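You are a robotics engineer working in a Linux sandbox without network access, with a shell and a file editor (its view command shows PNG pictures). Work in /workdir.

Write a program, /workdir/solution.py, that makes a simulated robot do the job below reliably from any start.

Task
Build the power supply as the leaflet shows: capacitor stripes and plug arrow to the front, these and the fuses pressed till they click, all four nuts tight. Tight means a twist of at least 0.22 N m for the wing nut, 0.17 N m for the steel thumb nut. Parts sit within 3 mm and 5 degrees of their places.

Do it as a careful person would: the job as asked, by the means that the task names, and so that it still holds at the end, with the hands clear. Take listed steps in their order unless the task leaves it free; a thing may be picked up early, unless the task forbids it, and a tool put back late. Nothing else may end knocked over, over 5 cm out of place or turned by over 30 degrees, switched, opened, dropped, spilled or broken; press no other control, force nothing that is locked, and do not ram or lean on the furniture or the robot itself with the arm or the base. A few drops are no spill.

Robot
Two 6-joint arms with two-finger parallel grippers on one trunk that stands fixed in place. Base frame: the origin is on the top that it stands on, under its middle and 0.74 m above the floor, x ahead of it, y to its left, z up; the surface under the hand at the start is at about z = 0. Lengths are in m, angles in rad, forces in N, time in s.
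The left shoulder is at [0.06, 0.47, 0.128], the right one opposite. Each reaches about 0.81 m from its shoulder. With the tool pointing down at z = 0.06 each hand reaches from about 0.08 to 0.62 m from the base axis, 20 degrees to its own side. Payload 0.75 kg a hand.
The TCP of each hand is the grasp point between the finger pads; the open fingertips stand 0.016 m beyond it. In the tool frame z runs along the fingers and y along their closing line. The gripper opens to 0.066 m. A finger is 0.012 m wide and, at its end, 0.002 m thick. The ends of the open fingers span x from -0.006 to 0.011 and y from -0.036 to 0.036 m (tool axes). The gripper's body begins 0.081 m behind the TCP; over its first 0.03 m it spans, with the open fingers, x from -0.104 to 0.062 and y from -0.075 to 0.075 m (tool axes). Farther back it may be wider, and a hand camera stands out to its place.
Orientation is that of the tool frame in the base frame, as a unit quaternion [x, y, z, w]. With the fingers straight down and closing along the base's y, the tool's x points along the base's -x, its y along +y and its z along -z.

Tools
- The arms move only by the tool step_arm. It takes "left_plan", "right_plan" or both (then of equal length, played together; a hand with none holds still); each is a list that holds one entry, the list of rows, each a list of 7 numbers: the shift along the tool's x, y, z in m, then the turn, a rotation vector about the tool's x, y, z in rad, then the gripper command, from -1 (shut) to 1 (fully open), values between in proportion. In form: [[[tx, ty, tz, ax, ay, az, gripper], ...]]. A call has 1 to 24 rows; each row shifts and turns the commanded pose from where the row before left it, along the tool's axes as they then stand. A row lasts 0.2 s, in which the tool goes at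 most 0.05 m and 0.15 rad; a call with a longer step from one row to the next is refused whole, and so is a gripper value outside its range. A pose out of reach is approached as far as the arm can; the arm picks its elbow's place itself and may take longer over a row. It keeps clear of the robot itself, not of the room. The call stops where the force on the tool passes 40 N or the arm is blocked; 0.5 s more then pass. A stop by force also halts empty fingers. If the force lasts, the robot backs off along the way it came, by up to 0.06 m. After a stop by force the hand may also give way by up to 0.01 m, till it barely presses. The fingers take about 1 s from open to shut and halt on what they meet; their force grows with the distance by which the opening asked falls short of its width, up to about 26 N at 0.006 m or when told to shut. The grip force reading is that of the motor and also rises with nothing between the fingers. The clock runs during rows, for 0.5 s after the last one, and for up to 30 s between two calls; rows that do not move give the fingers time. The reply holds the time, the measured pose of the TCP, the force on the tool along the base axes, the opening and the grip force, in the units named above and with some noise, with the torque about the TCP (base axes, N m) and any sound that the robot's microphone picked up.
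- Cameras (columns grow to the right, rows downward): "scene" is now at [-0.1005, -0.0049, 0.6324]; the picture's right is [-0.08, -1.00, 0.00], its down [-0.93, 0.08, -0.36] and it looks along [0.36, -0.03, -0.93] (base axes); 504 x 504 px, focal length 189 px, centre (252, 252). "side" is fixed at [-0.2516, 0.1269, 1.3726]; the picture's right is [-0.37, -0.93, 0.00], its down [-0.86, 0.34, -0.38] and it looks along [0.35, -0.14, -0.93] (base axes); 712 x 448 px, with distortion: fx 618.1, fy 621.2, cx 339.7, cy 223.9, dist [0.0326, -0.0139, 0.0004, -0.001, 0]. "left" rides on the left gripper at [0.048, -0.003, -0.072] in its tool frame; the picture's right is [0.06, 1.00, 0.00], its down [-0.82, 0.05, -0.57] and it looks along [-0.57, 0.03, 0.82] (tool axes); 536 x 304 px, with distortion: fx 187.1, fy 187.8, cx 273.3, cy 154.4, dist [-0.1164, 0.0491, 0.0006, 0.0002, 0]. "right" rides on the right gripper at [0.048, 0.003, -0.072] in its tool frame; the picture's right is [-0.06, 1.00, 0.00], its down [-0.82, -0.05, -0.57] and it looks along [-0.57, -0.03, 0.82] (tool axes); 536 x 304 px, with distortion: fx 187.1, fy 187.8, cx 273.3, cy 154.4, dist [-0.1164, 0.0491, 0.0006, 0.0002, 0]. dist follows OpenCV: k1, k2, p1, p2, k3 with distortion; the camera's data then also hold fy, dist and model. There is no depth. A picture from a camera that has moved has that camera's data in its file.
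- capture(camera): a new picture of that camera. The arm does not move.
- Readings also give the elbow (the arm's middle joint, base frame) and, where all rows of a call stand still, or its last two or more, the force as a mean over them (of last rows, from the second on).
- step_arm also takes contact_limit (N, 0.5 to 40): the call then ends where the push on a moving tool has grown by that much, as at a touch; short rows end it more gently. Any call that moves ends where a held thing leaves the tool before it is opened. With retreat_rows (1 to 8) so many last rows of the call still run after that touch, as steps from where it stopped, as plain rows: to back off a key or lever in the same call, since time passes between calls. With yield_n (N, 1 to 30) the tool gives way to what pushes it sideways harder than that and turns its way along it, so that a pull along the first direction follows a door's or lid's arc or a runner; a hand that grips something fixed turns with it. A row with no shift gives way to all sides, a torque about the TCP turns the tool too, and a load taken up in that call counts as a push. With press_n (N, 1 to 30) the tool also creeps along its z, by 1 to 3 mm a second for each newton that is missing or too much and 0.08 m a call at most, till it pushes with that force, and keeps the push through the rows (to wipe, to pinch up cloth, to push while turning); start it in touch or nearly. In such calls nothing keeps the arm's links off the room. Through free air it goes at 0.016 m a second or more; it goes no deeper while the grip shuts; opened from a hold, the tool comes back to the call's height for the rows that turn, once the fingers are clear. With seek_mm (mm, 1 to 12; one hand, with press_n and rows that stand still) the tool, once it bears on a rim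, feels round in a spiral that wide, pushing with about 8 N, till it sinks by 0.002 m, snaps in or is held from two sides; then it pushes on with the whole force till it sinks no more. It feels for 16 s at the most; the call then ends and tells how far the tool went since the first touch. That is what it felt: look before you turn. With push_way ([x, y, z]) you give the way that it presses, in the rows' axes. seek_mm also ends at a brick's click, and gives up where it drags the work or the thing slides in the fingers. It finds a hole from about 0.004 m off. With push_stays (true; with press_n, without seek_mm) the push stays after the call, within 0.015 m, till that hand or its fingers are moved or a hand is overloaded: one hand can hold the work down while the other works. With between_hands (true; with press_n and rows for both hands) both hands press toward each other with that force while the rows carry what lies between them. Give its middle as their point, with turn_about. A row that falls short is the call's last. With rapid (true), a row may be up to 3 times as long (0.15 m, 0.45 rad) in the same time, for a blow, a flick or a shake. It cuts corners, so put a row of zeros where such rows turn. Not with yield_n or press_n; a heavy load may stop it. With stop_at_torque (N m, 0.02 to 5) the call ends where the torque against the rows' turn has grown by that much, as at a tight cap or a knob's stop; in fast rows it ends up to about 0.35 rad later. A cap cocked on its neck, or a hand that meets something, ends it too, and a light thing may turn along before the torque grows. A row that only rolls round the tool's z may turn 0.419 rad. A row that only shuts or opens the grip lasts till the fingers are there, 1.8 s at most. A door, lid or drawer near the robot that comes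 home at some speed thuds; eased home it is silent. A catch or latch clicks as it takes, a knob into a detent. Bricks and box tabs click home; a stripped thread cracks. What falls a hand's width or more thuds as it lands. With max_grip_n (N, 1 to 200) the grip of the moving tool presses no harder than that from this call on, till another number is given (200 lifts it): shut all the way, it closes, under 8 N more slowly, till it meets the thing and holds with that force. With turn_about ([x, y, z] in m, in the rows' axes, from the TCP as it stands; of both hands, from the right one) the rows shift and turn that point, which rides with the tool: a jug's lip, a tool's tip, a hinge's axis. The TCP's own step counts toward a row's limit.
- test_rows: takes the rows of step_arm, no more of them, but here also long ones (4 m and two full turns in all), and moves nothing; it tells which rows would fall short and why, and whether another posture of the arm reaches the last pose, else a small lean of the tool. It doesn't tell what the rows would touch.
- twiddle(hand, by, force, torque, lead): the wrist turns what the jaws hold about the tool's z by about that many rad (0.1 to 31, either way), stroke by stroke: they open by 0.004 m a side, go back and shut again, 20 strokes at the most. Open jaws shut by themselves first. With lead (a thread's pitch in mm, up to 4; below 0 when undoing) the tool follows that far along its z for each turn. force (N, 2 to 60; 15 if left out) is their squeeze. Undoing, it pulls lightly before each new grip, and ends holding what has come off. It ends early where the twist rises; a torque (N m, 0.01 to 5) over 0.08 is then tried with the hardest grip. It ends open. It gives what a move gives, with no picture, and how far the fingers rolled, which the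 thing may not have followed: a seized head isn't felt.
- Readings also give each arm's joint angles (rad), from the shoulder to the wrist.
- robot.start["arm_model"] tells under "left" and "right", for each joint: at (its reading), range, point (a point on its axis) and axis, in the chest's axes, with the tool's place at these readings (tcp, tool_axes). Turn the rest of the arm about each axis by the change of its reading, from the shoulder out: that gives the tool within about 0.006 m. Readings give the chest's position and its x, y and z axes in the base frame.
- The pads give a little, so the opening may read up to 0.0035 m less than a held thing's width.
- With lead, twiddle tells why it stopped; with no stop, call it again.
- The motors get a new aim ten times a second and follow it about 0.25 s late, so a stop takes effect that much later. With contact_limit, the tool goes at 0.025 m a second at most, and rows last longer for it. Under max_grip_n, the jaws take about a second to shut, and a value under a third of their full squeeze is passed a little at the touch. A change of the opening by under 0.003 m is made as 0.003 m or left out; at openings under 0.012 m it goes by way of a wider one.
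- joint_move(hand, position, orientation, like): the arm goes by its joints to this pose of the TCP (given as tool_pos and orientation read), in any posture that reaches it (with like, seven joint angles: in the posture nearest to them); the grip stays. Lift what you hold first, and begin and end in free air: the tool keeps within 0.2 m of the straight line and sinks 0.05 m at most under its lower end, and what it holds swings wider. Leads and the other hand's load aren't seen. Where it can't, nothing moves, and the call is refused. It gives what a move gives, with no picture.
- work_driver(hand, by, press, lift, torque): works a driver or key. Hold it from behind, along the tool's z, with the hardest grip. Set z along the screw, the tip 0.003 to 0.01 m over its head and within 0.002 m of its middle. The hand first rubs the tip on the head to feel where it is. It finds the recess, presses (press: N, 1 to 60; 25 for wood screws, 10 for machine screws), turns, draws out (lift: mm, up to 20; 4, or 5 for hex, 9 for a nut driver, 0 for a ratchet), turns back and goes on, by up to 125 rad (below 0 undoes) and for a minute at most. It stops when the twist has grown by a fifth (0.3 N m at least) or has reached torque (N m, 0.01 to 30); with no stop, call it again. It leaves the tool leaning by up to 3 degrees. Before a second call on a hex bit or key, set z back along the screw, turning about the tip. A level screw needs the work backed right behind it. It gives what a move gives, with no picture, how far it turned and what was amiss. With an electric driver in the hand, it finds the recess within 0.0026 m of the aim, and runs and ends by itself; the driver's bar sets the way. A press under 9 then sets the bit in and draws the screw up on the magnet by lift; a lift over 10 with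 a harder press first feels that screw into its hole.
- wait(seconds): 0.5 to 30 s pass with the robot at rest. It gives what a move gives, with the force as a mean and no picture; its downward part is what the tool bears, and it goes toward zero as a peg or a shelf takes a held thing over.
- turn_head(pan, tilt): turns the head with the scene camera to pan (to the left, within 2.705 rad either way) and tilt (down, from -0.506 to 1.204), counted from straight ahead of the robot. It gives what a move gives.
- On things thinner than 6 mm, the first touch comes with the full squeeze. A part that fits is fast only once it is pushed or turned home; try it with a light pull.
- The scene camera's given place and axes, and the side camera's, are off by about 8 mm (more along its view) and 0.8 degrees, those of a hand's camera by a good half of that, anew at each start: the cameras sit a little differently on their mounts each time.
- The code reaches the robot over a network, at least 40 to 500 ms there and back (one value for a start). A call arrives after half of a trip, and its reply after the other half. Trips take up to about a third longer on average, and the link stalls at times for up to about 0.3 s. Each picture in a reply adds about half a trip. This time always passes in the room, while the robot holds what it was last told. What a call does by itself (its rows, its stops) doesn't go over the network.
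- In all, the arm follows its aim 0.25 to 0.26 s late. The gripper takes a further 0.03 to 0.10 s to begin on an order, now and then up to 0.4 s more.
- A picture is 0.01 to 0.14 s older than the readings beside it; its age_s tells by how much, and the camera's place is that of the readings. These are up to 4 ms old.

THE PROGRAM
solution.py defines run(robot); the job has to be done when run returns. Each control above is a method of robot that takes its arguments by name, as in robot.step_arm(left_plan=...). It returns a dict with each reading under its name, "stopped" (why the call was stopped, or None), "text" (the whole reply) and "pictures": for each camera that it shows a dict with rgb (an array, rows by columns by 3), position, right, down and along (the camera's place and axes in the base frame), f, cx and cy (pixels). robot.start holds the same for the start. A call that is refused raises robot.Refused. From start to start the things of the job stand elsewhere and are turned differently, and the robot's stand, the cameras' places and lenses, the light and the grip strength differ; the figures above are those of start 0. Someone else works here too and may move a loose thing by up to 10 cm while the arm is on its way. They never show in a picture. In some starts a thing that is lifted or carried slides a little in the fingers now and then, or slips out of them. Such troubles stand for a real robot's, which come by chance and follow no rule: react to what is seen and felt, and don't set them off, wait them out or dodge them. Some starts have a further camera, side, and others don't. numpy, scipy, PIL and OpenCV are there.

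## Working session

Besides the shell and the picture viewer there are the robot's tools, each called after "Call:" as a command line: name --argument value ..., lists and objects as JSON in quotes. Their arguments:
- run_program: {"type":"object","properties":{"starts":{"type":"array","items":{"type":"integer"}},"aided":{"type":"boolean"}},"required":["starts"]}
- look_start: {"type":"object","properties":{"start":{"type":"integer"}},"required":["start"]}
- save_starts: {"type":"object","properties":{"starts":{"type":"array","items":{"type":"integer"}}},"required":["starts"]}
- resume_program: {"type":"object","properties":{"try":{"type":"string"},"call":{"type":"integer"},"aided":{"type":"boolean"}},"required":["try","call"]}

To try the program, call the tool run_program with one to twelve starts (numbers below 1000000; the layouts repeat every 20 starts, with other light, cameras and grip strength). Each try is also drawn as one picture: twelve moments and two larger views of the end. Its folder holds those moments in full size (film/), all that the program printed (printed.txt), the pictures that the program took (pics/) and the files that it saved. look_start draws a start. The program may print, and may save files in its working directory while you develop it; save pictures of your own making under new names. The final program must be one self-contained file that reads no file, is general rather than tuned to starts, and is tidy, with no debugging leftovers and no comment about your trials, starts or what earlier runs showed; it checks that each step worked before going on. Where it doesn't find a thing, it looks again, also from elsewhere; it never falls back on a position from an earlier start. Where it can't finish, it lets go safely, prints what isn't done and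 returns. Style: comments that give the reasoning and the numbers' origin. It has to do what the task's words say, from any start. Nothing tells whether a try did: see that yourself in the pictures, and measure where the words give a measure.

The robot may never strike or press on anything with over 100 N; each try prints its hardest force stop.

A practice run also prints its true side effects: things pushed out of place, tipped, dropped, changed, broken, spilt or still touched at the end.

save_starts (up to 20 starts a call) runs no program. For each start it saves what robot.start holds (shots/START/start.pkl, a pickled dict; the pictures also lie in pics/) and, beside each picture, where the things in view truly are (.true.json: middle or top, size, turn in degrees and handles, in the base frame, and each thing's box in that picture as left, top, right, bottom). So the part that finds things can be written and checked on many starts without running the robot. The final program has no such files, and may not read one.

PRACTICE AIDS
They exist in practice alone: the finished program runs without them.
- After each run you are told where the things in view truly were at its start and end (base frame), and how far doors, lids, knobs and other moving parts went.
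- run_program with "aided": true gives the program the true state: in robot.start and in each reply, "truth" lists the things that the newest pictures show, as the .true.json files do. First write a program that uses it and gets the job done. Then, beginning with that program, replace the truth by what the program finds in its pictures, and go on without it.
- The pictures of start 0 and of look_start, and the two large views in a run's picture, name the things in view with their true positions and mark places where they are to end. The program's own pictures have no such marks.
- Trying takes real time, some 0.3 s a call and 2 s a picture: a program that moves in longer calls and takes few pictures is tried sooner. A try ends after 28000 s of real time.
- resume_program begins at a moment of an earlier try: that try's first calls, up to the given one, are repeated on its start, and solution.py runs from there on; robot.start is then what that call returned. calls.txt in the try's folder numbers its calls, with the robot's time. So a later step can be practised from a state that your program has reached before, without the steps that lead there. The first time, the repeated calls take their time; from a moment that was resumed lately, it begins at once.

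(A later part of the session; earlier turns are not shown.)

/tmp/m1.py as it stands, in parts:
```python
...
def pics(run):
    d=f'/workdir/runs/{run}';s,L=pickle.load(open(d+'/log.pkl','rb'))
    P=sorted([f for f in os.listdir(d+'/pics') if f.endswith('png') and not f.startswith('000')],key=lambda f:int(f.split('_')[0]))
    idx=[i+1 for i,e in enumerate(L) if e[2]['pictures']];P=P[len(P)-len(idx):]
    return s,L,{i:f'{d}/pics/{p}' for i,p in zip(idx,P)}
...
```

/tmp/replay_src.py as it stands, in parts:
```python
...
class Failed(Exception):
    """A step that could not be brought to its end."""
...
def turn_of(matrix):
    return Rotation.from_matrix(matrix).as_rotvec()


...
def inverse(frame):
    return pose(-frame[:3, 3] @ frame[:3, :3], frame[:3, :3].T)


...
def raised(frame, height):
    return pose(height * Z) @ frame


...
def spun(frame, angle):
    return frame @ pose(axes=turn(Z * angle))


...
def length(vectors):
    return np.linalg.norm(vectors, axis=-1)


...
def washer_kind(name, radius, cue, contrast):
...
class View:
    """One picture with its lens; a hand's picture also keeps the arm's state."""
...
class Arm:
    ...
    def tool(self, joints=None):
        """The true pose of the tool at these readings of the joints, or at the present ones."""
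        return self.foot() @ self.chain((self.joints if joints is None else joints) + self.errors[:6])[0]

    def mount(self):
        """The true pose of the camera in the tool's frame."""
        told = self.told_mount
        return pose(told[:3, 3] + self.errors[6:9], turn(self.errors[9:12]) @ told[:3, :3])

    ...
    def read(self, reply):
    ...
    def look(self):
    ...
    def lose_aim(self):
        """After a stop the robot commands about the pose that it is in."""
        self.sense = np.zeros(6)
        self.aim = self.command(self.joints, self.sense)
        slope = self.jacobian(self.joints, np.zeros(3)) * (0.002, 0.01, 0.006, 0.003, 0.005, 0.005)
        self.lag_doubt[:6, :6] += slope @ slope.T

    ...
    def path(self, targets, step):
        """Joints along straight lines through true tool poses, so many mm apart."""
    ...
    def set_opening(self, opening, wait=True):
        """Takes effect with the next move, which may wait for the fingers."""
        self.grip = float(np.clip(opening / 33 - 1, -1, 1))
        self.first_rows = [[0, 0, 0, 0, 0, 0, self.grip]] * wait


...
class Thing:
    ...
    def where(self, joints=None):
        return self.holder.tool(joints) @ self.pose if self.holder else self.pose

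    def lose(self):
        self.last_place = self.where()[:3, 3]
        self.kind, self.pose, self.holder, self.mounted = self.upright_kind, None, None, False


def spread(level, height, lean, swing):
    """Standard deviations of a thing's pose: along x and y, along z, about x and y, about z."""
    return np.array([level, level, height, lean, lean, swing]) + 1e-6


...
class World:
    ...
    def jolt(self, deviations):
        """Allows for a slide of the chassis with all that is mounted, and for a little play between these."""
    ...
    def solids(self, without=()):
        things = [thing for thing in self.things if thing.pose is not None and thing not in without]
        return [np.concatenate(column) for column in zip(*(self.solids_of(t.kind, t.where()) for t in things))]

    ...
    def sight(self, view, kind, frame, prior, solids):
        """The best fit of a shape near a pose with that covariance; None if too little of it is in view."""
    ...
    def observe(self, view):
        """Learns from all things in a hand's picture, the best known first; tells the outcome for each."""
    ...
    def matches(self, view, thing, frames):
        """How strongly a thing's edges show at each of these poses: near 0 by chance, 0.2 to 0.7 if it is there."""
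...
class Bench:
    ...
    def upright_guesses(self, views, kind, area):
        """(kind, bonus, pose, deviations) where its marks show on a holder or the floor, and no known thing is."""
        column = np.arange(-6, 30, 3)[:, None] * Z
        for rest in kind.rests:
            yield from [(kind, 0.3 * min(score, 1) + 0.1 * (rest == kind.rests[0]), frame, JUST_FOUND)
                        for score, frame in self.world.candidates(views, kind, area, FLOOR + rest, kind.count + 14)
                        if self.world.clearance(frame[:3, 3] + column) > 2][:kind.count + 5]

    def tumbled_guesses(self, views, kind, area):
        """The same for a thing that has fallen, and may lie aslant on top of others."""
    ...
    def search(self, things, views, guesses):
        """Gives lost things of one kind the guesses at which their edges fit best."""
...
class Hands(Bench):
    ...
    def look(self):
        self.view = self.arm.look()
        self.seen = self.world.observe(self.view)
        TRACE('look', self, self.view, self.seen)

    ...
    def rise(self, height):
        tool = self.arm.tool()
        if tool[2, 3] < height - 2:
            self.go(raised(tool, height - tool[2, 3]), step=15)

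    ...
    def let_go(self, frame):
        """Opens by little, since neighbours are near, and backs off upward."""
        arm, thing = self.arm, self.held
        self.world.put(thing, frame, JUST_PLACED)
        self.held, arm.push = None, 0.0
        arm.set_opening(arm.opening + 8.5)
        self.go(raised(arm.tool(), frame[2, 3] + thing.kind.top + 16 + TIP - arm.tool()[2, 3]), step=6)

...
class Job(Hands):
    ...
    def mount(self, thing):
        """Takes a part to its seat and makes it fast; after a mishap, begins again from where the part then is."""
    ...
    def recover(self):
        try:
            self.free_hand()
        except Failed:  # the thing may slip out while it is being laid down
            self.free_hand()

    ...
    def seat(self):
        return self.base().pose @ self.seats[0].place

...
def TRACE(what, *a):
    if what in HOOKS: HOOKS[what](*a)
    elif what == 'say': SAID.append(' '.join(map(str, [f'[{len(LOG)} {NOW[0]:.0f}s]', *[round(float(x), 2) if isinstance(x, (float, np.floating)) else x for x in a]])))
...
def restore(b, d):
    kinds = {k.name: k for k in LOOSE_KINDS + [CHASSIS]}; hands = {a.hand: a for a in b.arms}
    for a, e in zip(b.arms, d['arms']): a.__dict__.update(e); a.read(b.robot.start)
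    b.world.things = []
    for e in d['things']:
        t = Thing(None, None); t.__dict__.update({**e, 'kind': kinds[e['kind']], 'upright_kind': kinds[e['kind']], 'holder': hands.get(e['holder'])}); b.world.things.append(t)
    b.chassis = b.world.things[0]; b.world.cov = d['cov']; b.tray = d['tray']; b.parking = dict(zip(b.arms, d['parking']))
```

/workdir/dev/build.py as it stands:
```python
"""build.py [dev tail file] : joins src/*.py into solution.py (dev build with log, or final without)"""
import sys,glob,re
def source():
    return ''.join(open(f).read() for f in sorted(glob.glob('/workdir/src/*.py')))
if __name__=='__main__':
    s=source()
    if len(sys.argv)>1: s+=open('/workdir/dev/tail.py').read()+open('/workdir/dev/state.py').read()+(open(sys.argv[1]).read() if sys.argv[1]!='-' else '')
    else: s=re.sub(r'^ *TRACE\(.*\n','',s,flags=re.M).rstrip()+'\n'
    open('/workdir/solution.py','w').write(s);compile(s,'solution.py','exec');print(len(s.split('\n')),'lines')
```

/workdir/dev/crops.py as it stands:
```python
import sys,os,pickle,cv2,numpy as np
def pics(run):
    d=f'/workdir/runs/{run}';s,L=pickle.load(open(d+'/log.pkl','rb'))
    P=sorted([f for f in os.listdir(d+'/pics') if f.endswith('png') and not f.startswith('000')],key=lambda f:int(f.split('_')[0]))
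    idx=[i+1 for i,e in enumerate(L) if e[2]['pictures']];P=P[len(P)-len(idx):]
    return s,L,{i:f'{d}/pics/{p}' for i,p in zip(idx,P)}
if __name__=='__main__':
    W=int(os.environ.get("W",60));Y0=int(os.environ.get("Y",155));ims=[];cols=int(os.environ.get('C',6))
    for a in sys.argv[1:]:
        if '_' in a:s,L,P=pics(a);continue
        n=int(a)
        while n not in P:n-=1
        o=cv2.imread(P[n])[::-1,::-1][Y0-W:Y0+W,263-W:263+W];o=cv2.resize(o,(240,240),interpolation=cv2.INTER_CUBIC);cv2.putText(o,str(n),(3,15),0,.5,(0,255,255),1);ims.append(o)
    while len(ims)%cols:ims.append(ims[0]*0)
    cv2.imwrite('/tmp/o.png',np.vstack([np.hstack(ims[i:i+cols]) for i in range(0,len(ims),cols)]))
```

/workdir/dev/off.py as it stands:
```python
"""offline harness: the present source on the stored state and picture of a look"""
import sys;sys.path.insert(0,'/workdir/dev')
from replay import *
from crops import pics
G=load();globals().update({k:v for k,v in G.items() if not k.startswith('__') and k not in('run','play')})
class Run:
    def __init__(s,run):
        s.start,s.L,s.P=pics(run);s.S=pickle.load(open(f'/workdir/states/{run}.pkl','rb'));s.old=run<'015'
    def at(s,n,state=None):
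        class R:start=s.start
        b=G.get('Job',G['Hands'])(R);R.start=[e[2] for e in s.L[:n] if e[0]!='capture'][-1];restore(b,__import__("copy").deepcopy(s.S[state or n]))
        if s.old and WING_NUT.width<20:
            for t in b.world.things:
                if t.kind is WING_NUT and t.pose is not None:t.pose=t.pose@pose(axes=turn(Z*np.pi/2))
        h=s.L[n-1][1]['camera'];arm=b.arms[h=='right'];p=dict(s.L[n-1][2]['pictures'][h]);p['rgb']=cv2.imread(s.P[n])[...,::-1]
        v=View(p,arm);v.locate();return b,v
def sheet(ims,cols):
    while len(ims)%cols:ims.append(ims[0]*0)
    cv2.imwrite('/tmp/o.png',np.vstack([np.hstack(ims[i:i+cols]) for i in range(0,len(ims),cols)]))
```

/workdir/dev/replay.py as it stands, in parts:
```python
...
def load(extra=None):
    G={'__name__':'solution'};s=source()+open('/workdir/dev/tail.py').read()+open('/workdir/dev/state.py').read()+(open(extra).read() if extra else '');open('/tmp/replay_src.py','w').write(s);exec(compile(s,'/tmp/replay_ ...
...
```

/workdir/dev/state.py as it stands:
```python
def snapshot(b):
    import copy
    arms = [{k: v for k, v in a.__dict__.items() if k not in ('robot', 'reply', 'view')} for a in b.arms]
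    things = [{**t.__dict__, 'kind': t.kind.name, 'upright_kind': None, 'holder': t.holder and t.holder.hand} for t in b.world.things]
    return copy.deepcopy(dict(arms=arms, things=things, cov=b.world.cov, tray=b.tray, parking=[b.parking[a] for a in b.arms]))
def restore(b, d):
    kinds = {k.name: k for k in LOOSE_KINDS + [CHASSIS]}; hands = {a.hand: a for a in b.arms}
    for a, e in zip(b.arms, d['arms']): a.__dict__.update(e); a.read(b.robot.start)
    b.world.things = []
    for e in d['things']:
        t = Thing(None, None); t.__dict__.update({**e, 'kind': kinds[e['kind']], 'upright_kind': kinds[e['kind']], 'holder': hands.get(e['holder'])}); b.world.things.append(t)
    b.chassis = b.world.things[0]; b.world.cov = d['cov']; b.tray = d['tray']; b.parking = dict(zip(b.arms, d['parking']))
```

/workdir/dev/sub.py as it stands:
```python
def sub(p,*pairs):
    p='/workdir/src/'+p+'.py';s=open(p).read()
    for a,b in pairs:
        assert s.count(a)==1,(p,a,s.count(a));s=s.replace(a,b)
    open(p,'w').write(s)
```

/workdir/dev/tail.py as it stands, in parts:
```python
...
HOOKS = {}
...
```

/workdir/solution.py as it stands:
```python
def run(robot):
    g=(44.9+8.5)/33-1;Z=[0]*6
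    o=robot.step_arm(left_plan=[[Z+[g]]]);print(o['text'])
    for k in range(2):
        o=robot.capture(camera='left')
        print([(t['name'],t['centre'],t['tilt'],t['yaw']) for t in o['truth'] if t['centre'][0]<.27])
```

```bash
cd /workdir && python3 - <<'EOF'
import sys;sys.path.insert(0,'/workdir/dev')
from sub import sub
sub('h_hands',('''        """Opens by little, since neighbours are near, and backs off upward."""
''','''        """Opens by little, since neighbours are near, and backs off upward.

        The hand may swing by 5 mm as it starts, which would flick a flat part away; from these it opens wide.
        """
'''),("arm.set_opening(arm.opening + 8.5)","arm.set_opening(66 if thing.kind in (PAD, DISC) else arm.opening + 8.5)"))
sub('i_job',('''        """Lets go of the part at its seat, and looks that it has neither jammed nor come up with the fingers."""
        self.let_go(raised(spun(self.seat(), self.spin), height))
        thing.mounted = True
        self.world.jolt(JOLT)
        self.look()
        frames = [raised(thing.pose, rise) for rise in np.arange(-2, self.seats[0].entry + 3)]
        scores = self.world.matches(self.view, thing, frames)
        TRACE('say', '  left', self.seen.get(thing), scores[:5].max(), scores[5:].max(), (inverse(self.seat()) @ thing.pose)[:3, 3])
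        if scores[5:].max() > scores[:5].max() + 0.2:  # by chance, a wrong height leads by 0.1 at the most
            thing.pose = frames[scores.argmax()]
            raise Failed(f"the {thing.kind.name} did not stay down")
''','''        """Lets go of the part at its seat, and looks that it is there; in doubt, again from higher up."""
        self.let_go(raised(spun(self.seat(), self.spin), height))
        thing.mounted = True
        for _ in range(2):
            self.world.jolt(JOLT)
            self.look()
            frames = [raised(thing.pose, rise) for rise in np.arange(-2, self.seats[0].entry + 3)]
            scores = self.world.matches(self.view, thing, frames)
            seated, jammed = scores[:5].max(), scores[5:].max()
            TRACE('say', '  left', self.seen.get(thing), seated, jammed, (inverse(self.seat()) @ thing.pose)[:3, 3])
            if jammed > seated + 0.2:  # by chance, a wrong height leads by 0.1 at the most
                thing.pose = frames[scores.argmax()]
                raise Failed(f"the {thing.kind.name} did not stay down")
            # A part on its seat scores 0.3 or more; only a white spacer on the pale chassis may score 0.1.
            if seated > (0.05 if thing.kind is SPACER else 0.22):
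                return
            self.go(raised(self.arm.tool(), 15), step=6)
        thing.lose()
        raise Failed(f"the {thing.kind.name} is not on its seat")
'''))
EOF
cat > dev/exp_disc.py <<'EOF'

def experiment(robot):
    job = Job(robot); restore(job, pickle.load(open('/workdir/states/032_start119.pkl', 'rb'))[159]); job.seats = job.seats[4:6]
    for a in job.arms: a.lose_aim()
    job.arm.grip = 53.4 / 33 - 1
    HOOKS['candidate'] = lambda k, s, share, f: TRACE('say', '   cand', s, share, f[:3, 3], turn_of(f[:3, :3]) * 57.3)
    disc = next(t for t in job.world.things if t.kind is DISC and t.mounted); job.world.jolt(3 * JOLT); disc.lose(); job.recover()
    job.mount(disc); job.rise(110)
EOF
python3 dev/build.py dev/exp_disc.py
```

```text
2034 lines
```

Call:
resume_program --try "031_start119" --call 169

```text
start 119: the program ran to its end; ended at 444 s after 113 calls; force stops 0; side effects: none; picture: runs/038_start119/film.png
truly, at the start (base frame, m): red rubber pad middle [0.327, 0.235, 0.016], turned -90.0 degrees; ring transformer middle [0.203, 0.24, 0.019], turned -90.0 degrees; clamp disc middle [0.32, 0.323, 0.016], turned -90.0 degrees; red rubber pad middle [0.327, 0.153, 0.016], turned -90.0 degrees; ring transformer middle [0.203, 0.153, 0.019], turned -90.0 degrees; clamp disc middle [0.21, 0.323, 0.016], turned -90.0 degrees; white spacer middle [0.28, -0.175, 0.012], turned -90.0 degrees; white spacer middle [0.235, -0.175, 0.012], turned -90.0 degrees; white spacer middle [0.28, -0.223, 0.012], turned -90.0 degrees; white spacer middle [0.235, -0.223, 0.012], turned -90.0 degrees; regulator board middle [0.307, -0.33, 0.031], turned -90.0 degrees; wing nut middle [0.268, 0.277, 0.014], turned -78.0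 degrees; wing nut middle [0.268, 0.195, 0.014], turned -103.0 degrees; steel thumb nut middle [0.185, -0.173, 0.012], turned -90.0 degrees; steel thumb nut middle [0.185, -0.227, 0.012], turned -90.0 degrees; blue capacitor middle [0.337, -0.173, 0.025], turned -55.0 degrees
truly, at the end (base frame, m): red rubber pad middle [0.303, 0.056, 0.016], turned -90.0 degrees; ring transformer middle [0.303, 0.057, 0.031], turned -90.0 degrees; clamp disc middle [0.228, 0.056, 0.047], turned -75.0 degrees; red rubber pad middle [0.229, 0.058, 0.016], turned -93.0 degrees; ring transformer middle [0.229, 0.058, 0.031], turned -134.0 degrees; clamp disc middle [0.177, 0.08, 0.024], turned 70.0 degrees; white spacer middle [0.28, -0.175, 0.012], turned -90.0 degrees; white spacer middle [0.235, -0.175, 0.012], turned -90.0 degrees; white spacer middle [0.28, -0.223, 0.012], turned -90.0 degrees; white spacer middle [0.235, -0.223, 0.012], turned -90.0 degrees; regulator board middle [0.307, -0.33, 0.031], turned -90.0 degrees; wing nut middle [0.268, 0.277, 0.014], turned -78.0 degrees; wing nut middle [0.268, 0.195, 0.014], turned -103.0 degrees; steel thumb nut middle [0.185, -0.173, 0.012], turned -90.0 degrees; steel thumb nut middle [0.185, -0.227, 0.012], turned -90.0 degrees; blue capacitor middle [0.337, -0.173, 0.025], turned -55.0 degrees
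Trying again: the clamp disc did not go down to its seat
end 113 443.9 12
```

```bash
cd /workdir && cut -c1-150 runs/038_start119/said.txt | head -70; W=110 Y=165 python3 dev/crops.py 038_start119 4 6 8 10 13 15 17 19 22 24 28 30
```

```text
[1 283s] free hand 53.7
[2 285s] ===== clamp disc
[10 296s]    cand -0.04 0.21 [234.17  60.15  50.04] [35.14 26.12 97.84]
[10 296s]    cand -0.05 0.22 [310.91  80.22  25.65] [-44.57  20.48  -3.35]
[10 296s]    cand -0.05 0.29 [216.23  63.3   51.71] [ 16.89 -41.08 -81.  ]
[10 296s] FIND clamp disc False [225.39  58.96  44.6 ] False
[18 313s]    cand -0.0 0.96 [314.2  325.07  15.18] [ -0.15  -0.27 -78.01]
[18 313s]    cand -0.01 0.35 [213.96  82.97  48.21] [  -9.53    8.38 -177.09]
[18 313s]    cand -0.05 0.0 [198.29  95.87  36.09] [  44.47   24.69 -171.88]
[18 313s]    cand -0.05 0.0 [139.38 194.29  43.61] [-1.99 12.34 43.22]
[18 313s] FIND clamp disc False [252.2  185.42 116.  ] (array([314.2 , 325.07,  15.18]), array([ -0.15,  -0.27, -78.01]))
[18 313s]   grip 1.31 [0. 0. 0.] 7.95 2.28
[20 320s]   confirm True 0.52
[20 320s]   approach 0 [  1.91  -0.17 -24.23]
[22 322s]   approach 1 [ 1.24 -0.33  0.86]
[22 322s]   confirm True 0.52
[24 324s]   taken 44.5 [-0.69  0.   13.65] [-1.03 -0.07 13.63]
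[26 327s]   height clamp disc 0.0 0.4 0.4
[26 327s]   lifted 44.5 [-1.12 -0.03 13.6 ] [-0.18 -0.33 -0.  ]
[29 333s]   height clamp disc 0.0 0.37 0.37
[31 335s]   height clamp disc 0.0 0.43 0.43
[31 335s]   over True [-0.02  0.22 14.59]
[32 337s]   lower 0 [ 0.27 -0.59 14.47] [-1.  1. 12.] STALL
[34 338s]   height clamp disc 0.0 0.49 0.49
[35 340s]   lower 1 [-0.01  0.48 14.5 ] [-1.  2.  7.] STALL
[37 342s]   height clamp disc 0.0 0.49 0.49
[38 344s]   lower 2 [ 0.37 -0.26 14.55] [ 0. -0.  5.] 
[39 345s]   lower 2 [ 0.39 -0.4  14.43] [ 0.  0. 13.] STALL
[41 346s]   height clamp disc 2.0 0.36 0.21
[42 348s]   lower 3 [ 0.68  0.72 16.74] [-0.  0.  3.] 
[43 350s]   lower 3 [ 0.62  0.37 16.47] [ 0.  0. 13.] STALL
[45 351s]   height clamp disc 0.0 0.3 0.3
[46 353s]   lower 4 [ 0.93 -0.19 16.35] [-1.  2. 11.] STALL
[48 354s]   height clamp disc 0.0 0.28 0.28
[49 356s]   lower 5 [ 0.96 -0.78 16.36] [ 2. -2. 11.] STALL
[51 357s]   height clamp disc 0.0 0.28 0.28
[52 359s]   lower 6 [ 0.88 -0.18 16.2 ] [ 2. -5.  7.] STALL
[54 360s]   height clamp disc 0.0 0.28 0.28
[55 362s]   lower 7 [-0.03  0.31 16.1 ] [-0.  1.  8.] STALL
[57 364s]   height clamp disc 0.0 0.29 0.29
[58 366s]   lower 8 [ 0.65  0.11 16.29] [ 1. -2.  9.] STALL
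[60 367s]   height clamp disc 0.0 0.29 0.29
[61 369s]   lower 9 [ 0.88  0.5  16.28] [ 3. -4.  5.] STALL
[63 370s]   height clamp disc 0.0 0.28 0.28
[64 372s]   lower 10 [ 0.49  0.05 16.03] [ 1.  0. 11.] STALL
[66 373s]   height clamp disc 0.0 0.29 0.29
[67 375s]   lower 11 [-0.07 -0.03 16.04] [ 2. -3.  8.] STALL
[69 376s]   height clamp disc 1.0 0.33 0.29
[70 379s]   lower 12 [-0.21  0.09 16.97] [ 1.  1. 14.] STALL
[72 380s]   height clamp disc 0.0 0.29 0.29
[73 382s]   lower 13 [-0.23  0.03 16.99] [-1.  5. 12.] STALL
[75 383s]   height clamp disc 0.0 0.3 0.3
[75 383s] MISHAP the clamp disc did not go down to its seat
[76 386s] free hand 43.3
[77 387s]   pull -3.5 5.34
[84 399s]   laid [230.24 150.58  10.52] [-0.12 -0.06  0.2 ] 3.96 [1.1  0.22 2.02 0.02 0.84 1.1 ] [-1.2  2.5 12.6]
[94 415s]    cand 0.26 0.11 [233.02 149.54  13.84] [-0.    0.01  0.  ]
[94 415s]    cand 0.18 0.93 [233.   149.47   5.13] [-0.21 -0.01  0.  ]
[94 415s]    cand 0.08 0.93 [232.65 149.48   5.23] [ -0.33   1.63 178.19]
[94 415s]    cand -0.01 0.74 [174.64  81.82  22.76] [ 38.67 -40.82 -78.41]
[94 415s]    cand -0.03 0.19 [232.08 144.99  14.83] [  -2.42   -7.34 -124.09]
[94 415s]    cand -0.05 0.13 [283.32  87.54  41.56] [  5.12  -5.41 161.61]
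[94 415s] FIND clamp disc False [230.24 150.58  10.52] (array([233.  , 149.47,   5.13]), array([-0.21, -0.01,  0.  ]))
[94 415s]   grip 0.0 [0. 0. 0.] 8.0 2.01
[96 421s]   confirm True 0.53
[96 421s]   approach 0 [  0.12  -0.57 -24.27]
[98 424s]   approach 1 [ 0.48  0.07 -1.2 ]
[98 424s]   confirm True 0.53
[100 426s]   taken 43.2 [ 1.39  0.   16.09] [ 1.15 -0.08 16.1 ]
[102 429s]   height clamp disc 0.0 0.48 0.48
```

View /tmp/o.png

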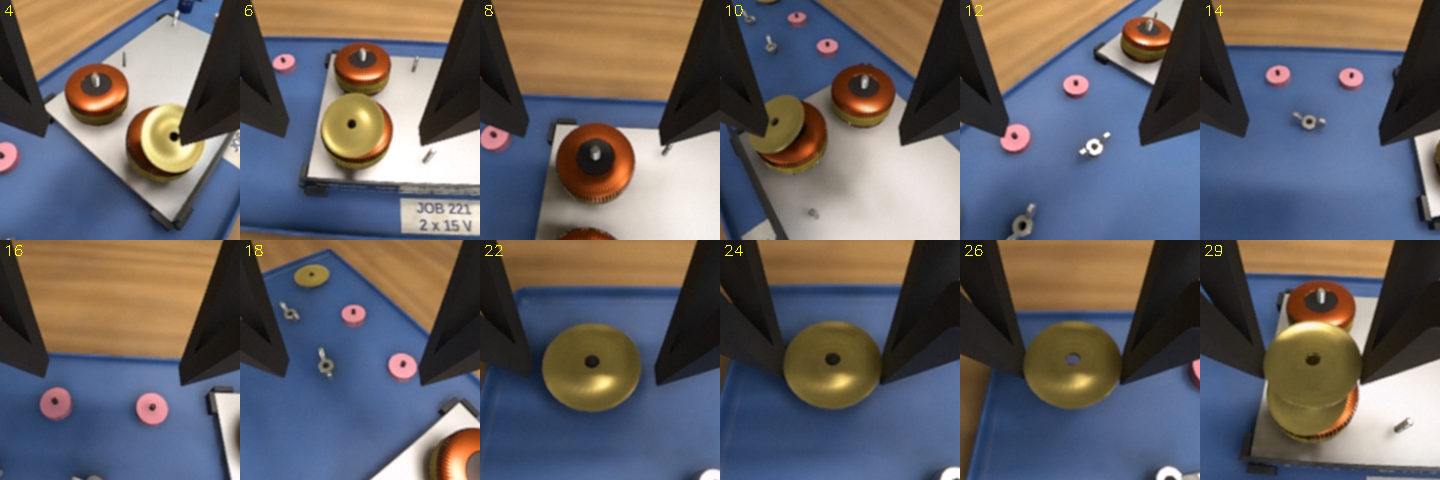

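```bash
cd /workdir && export OMP_NUM_THREADS=1 OPENBLAS_NUM_THREADS=1 && grep -n "YELLOW" src/*.py && cat > /tmp/t.py <<'EOF'
import sys,json,collections,copy;sys.path.insert(0,'/workdir/dev')
from off import *
def use(cue,c):
    k=washer_kind('clamp disc',23,np.array(cue),c);DISC.edges,DISC.marks=k.edges,k.marks
CUES=[((-.2,1,-.8),.9),((-.7,1.7,-1.0),.9),((-.9,1.9,-1.0),.85),((-1.1,2.1,-1.0),.8)]
R=Run('032_start119');s,L,P=pics('038_start119')
HOOKS['candidate']=lambda k,sc,share,f:print('   cand',round(sc,2),round(share,2),f[:3,3],f[:3,2])
for cue in CUES:
    use(*cue);b,_=R.at(159);V=[];t=[t for t in b.world.things if t.kind is DISC and t.mounted][0];b.world.jolt(3*JOLT);t.lose();print(cue)
    for n in (4,6,8,10):
        b.arms[0].read(L[n-2][2]);p=dict(L[n-1][2]['pictures']['left']);p['rgb']=cv2.imread(P[n])[...,::-1];V.append(View(p,b.arms[0]));b.world.observe(V[-1])
    w=V,DISC,t.last_place[:2]+120*np.array([[1,1],[1,-1],[-1,-1],[-1,1]]);b.search([t],V,(*b.upright_guesses(*w),*b.tumbled_guesses(*w)));print('  ->',t.pose is not None)
S=collections.defaultdict(list)
for s in range(87,99):
    run=f'029_start{s}';R=Run(run);cur=''
    for l in open(f'/workdir/runs/{run}/said.txt'):
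        if '=====' in l:cur=l.split('===== ')[1].strip()
        if cur=='clamp disc' and ('confirm' in l or 'taken' in l or 'lifted' in l):
            b,v=R.at(int(l[1:].split()[0]));t=min([t for t in b.world.things if t.kind is DISC and t.pose is not None],key=lambda t:length(t.where()[:2,3]-v.arm.tool()[:2,3]))
            for cue in CUES:
                use(*cue);g=b.world.sight(v,DISC,t.where(v.joints),np.diag(spread(.6,.4,.005,.01)**2),b.world.solids());S[cue].append([g.share,*g.step[:3]])
for cue in CUES:
    a=np.array(S[cue]);d=(a-np.array(S[CUES[0]]))[:,1:];print(cue,np.percentile(a[:,0],[0,5,50]),d.mean(0),d.std(0),abs(d).max(0))
EOF
python3 /tmp/t.py
```

```text
src/b_shape.py:11:YELLOW = np.array([-0.2, 1.0, -0.8])
src/c_kinds.py:238:PAD, DISC = washer_kind("pad", 26, RED, 1.2), washer_kind("clamp disc", 23, YELLOW, 0.9)
((-0.2, 1, -0.8), 0.9)
   cand -0.04 0.21 [234.17  60.15  50.04] [ 0.62 -0.03  0.78]
   cand -0.05 0.22 [310.91  80.22  25.65] [0.34 0.68 0.66]
   cand -0.05 0.29 [216.23  63.3   51.71] [-0.61  0.22  0.76]
  -> False
((-0.7, 1.7, -1.0), 0.9)
   cand -0.02 0.54 [219.99  62.52  52.63] [-0.29  0.17  0.94]
  -> False
((-0.9, 1.9, -1.0), 0.85)
   cand -0.01 0.6 [219.93  62.37  52.81] [-0.3   0.18  0.94]
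  -> False
((-1.1, 2.1, -1.0), 0.8)
   cand 0.01 0.64 [219.94  62.39  52.62] [-0.31  0.18  0.94]
  -> False
((-0.2, 1, -0.8), 0.9) [0.77 0.91 0.96] [0. 0. 0.] [0. 0. 0.] [0. 0. 0.]
((-0.7, 1.7, -1.0), 0.9) [0.81 0.89 0.96] [ 0.01  0.01 -0.01] [0.01 0.01 0.01] [0.05 0.04 0.07]
((-0.9, 1.9, -1.0), 0.85) [0.74 0.88 0.95] [ 0.01  0.01 -0.01] [0.01 0.02 0.02] [0.06 0.06 0.08]
((-1.1, 2.1, -1.0), 0.8) [0.75 0.87 0.95] [ 0.01  0.01 -0.02] [0.02 0.02 0.02] [0.07 0.12 0.09]
```

```bash
cd /workdir && ls && ls src dev keep && wc -l src/* && diff -r src keep/src_031
```

```text
dev
keep
pics
runs
shots
solution.py
src
start0
states
dev:
ba.py
base0.py
build.py
calls.py
crops.py
drops.py
exp_disc.py
exp_drop.py
exp_drop2.py
exp_drop3.py
exp_probe.py
exp_pull.py
exp_shape.py
exp_six.py
exp_test.py
exp_tip.py
fallen.py
find0.py
find1.py
find2.py
finds.py
findsnap.py
fits.py
fusefit.py
fuses.py
geofit.py
joints.py
kin0.py
lead.py
lefts.py
mock.py
mont.py
off.py
ortho.py
pulls.py
pure.py
refind.py
replay.py
seq.py
shape.py
showlead.py
slides.py
snap.py
speed.py
stalls.py
starts.py
state.py
stripes.py
sub.py
surv.py
tail.py
tight.py
tight2.py
tumb.py
tumb2.py

keep:
solution_023.py
solution_030.py
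solution_031.py
src_015
src_017
src_018
src_019
src_020
src_021
src_023
src_024
src_029
src_030
src_031
src_anyattitude

src:
a_base.py
b_shape.py
c_kinds.py
d_view.py
e_arm.py
f_world.py
g_bench.py
h_hands.py
i_job.py
z_run.py
    84 src/a_base.py
    75 src/b_shape.py
   254 src/c_kinds.py
    88 src/d_view.py
   261 src/e_arm.py
   304 src/f_world.py
   163 src/g_bench.py
   404 src/h_hands.py
   330 src/i_job.py
    17 src/z_run.py
  1980 total
diff -r src/h_hands.py keep/src_031/h_hands.py
312,315c312
<         """Opens by little, since neighbours are near, and backs off upward.
< 
<         The hand may swing by 5 mm as it starts, which would flick a flat part away; from these it opens wide.
<         """
---
>         """Opens by little, since neighbours are near, and backs off upward."""
319c316
<         arm.set_opening(66 if thing.kind in (PAD, DISC) else arm.opening + 8.5)
---
>         arm.set_opening(arm.opening + 8.5)
diff -r src/i_job.py keep/src_031/i_job.py
159c159
<         """Lets go of the part at its seat, and looks that it is there; in doubt, again from higher up."""
---
>         """Lets go of the part at its seat, and looks that it has neither jammed nor come up with the fingers."""
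162,177c162,169
<         for _ in range(2):
<             self.world.jolt(JOLT)
<             self.look()
<             frames = [raised(thing.pose, rise) for rise in np.arange(-2, self.seats[0].entry + 3)]
<             scores = self.world.matches(self.view, thing, frames)
<             seated, jammed = scores[:5].max(), scores[5:].max()
<             TRACE('say', '  left', self.seen.get(thing), seated, jammed, (inverse(self.seat()) @ thing.pose)[:3, 3])
<             if jammed > seated + 0.2:  # by chance, a wrong height leads by 0.1 at the most
<                 thing.pose = frames[scores.argmax()]
<                 raise Failed(f"the {thing.kind.name} did not stay down")
<             # A part on its seat scores 0.3 or more; only a white spacer on the pale chassis may score 0.1.
<             if seated > (0.05 if thing.kind is SPACER else 0.22):
<                 return
<             self.go(raised(self.arm.tool(), 15), step=6)
<         thing.lose()
<         raise Failed(f"the {thing.kind.name} is not on its seat")
---
>         self.world.jolt(JOLT)
>         self.look()
>         frames = [raised(thing.pose, rise) for rise in np.arange(-2, self.seats[0].entry + 3)]
>         scores = self.world.matches(self.view, thing, frames)
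>         TRACE('say', '  left', self.seen.get(thing), scores[:5].max(), scores[5:].max(), (inverse(self.seat()) @ thing.pose)[:3, 3])
>         if scores[5:].max() > scores[:5].max() + 0.2:  # by chance, a wrong height leads by 0.1 at the most
>             thing.pose = frames[scores.argmax()]
>             raise Failed(f"the {thing.kind.name} did not stay down")
```

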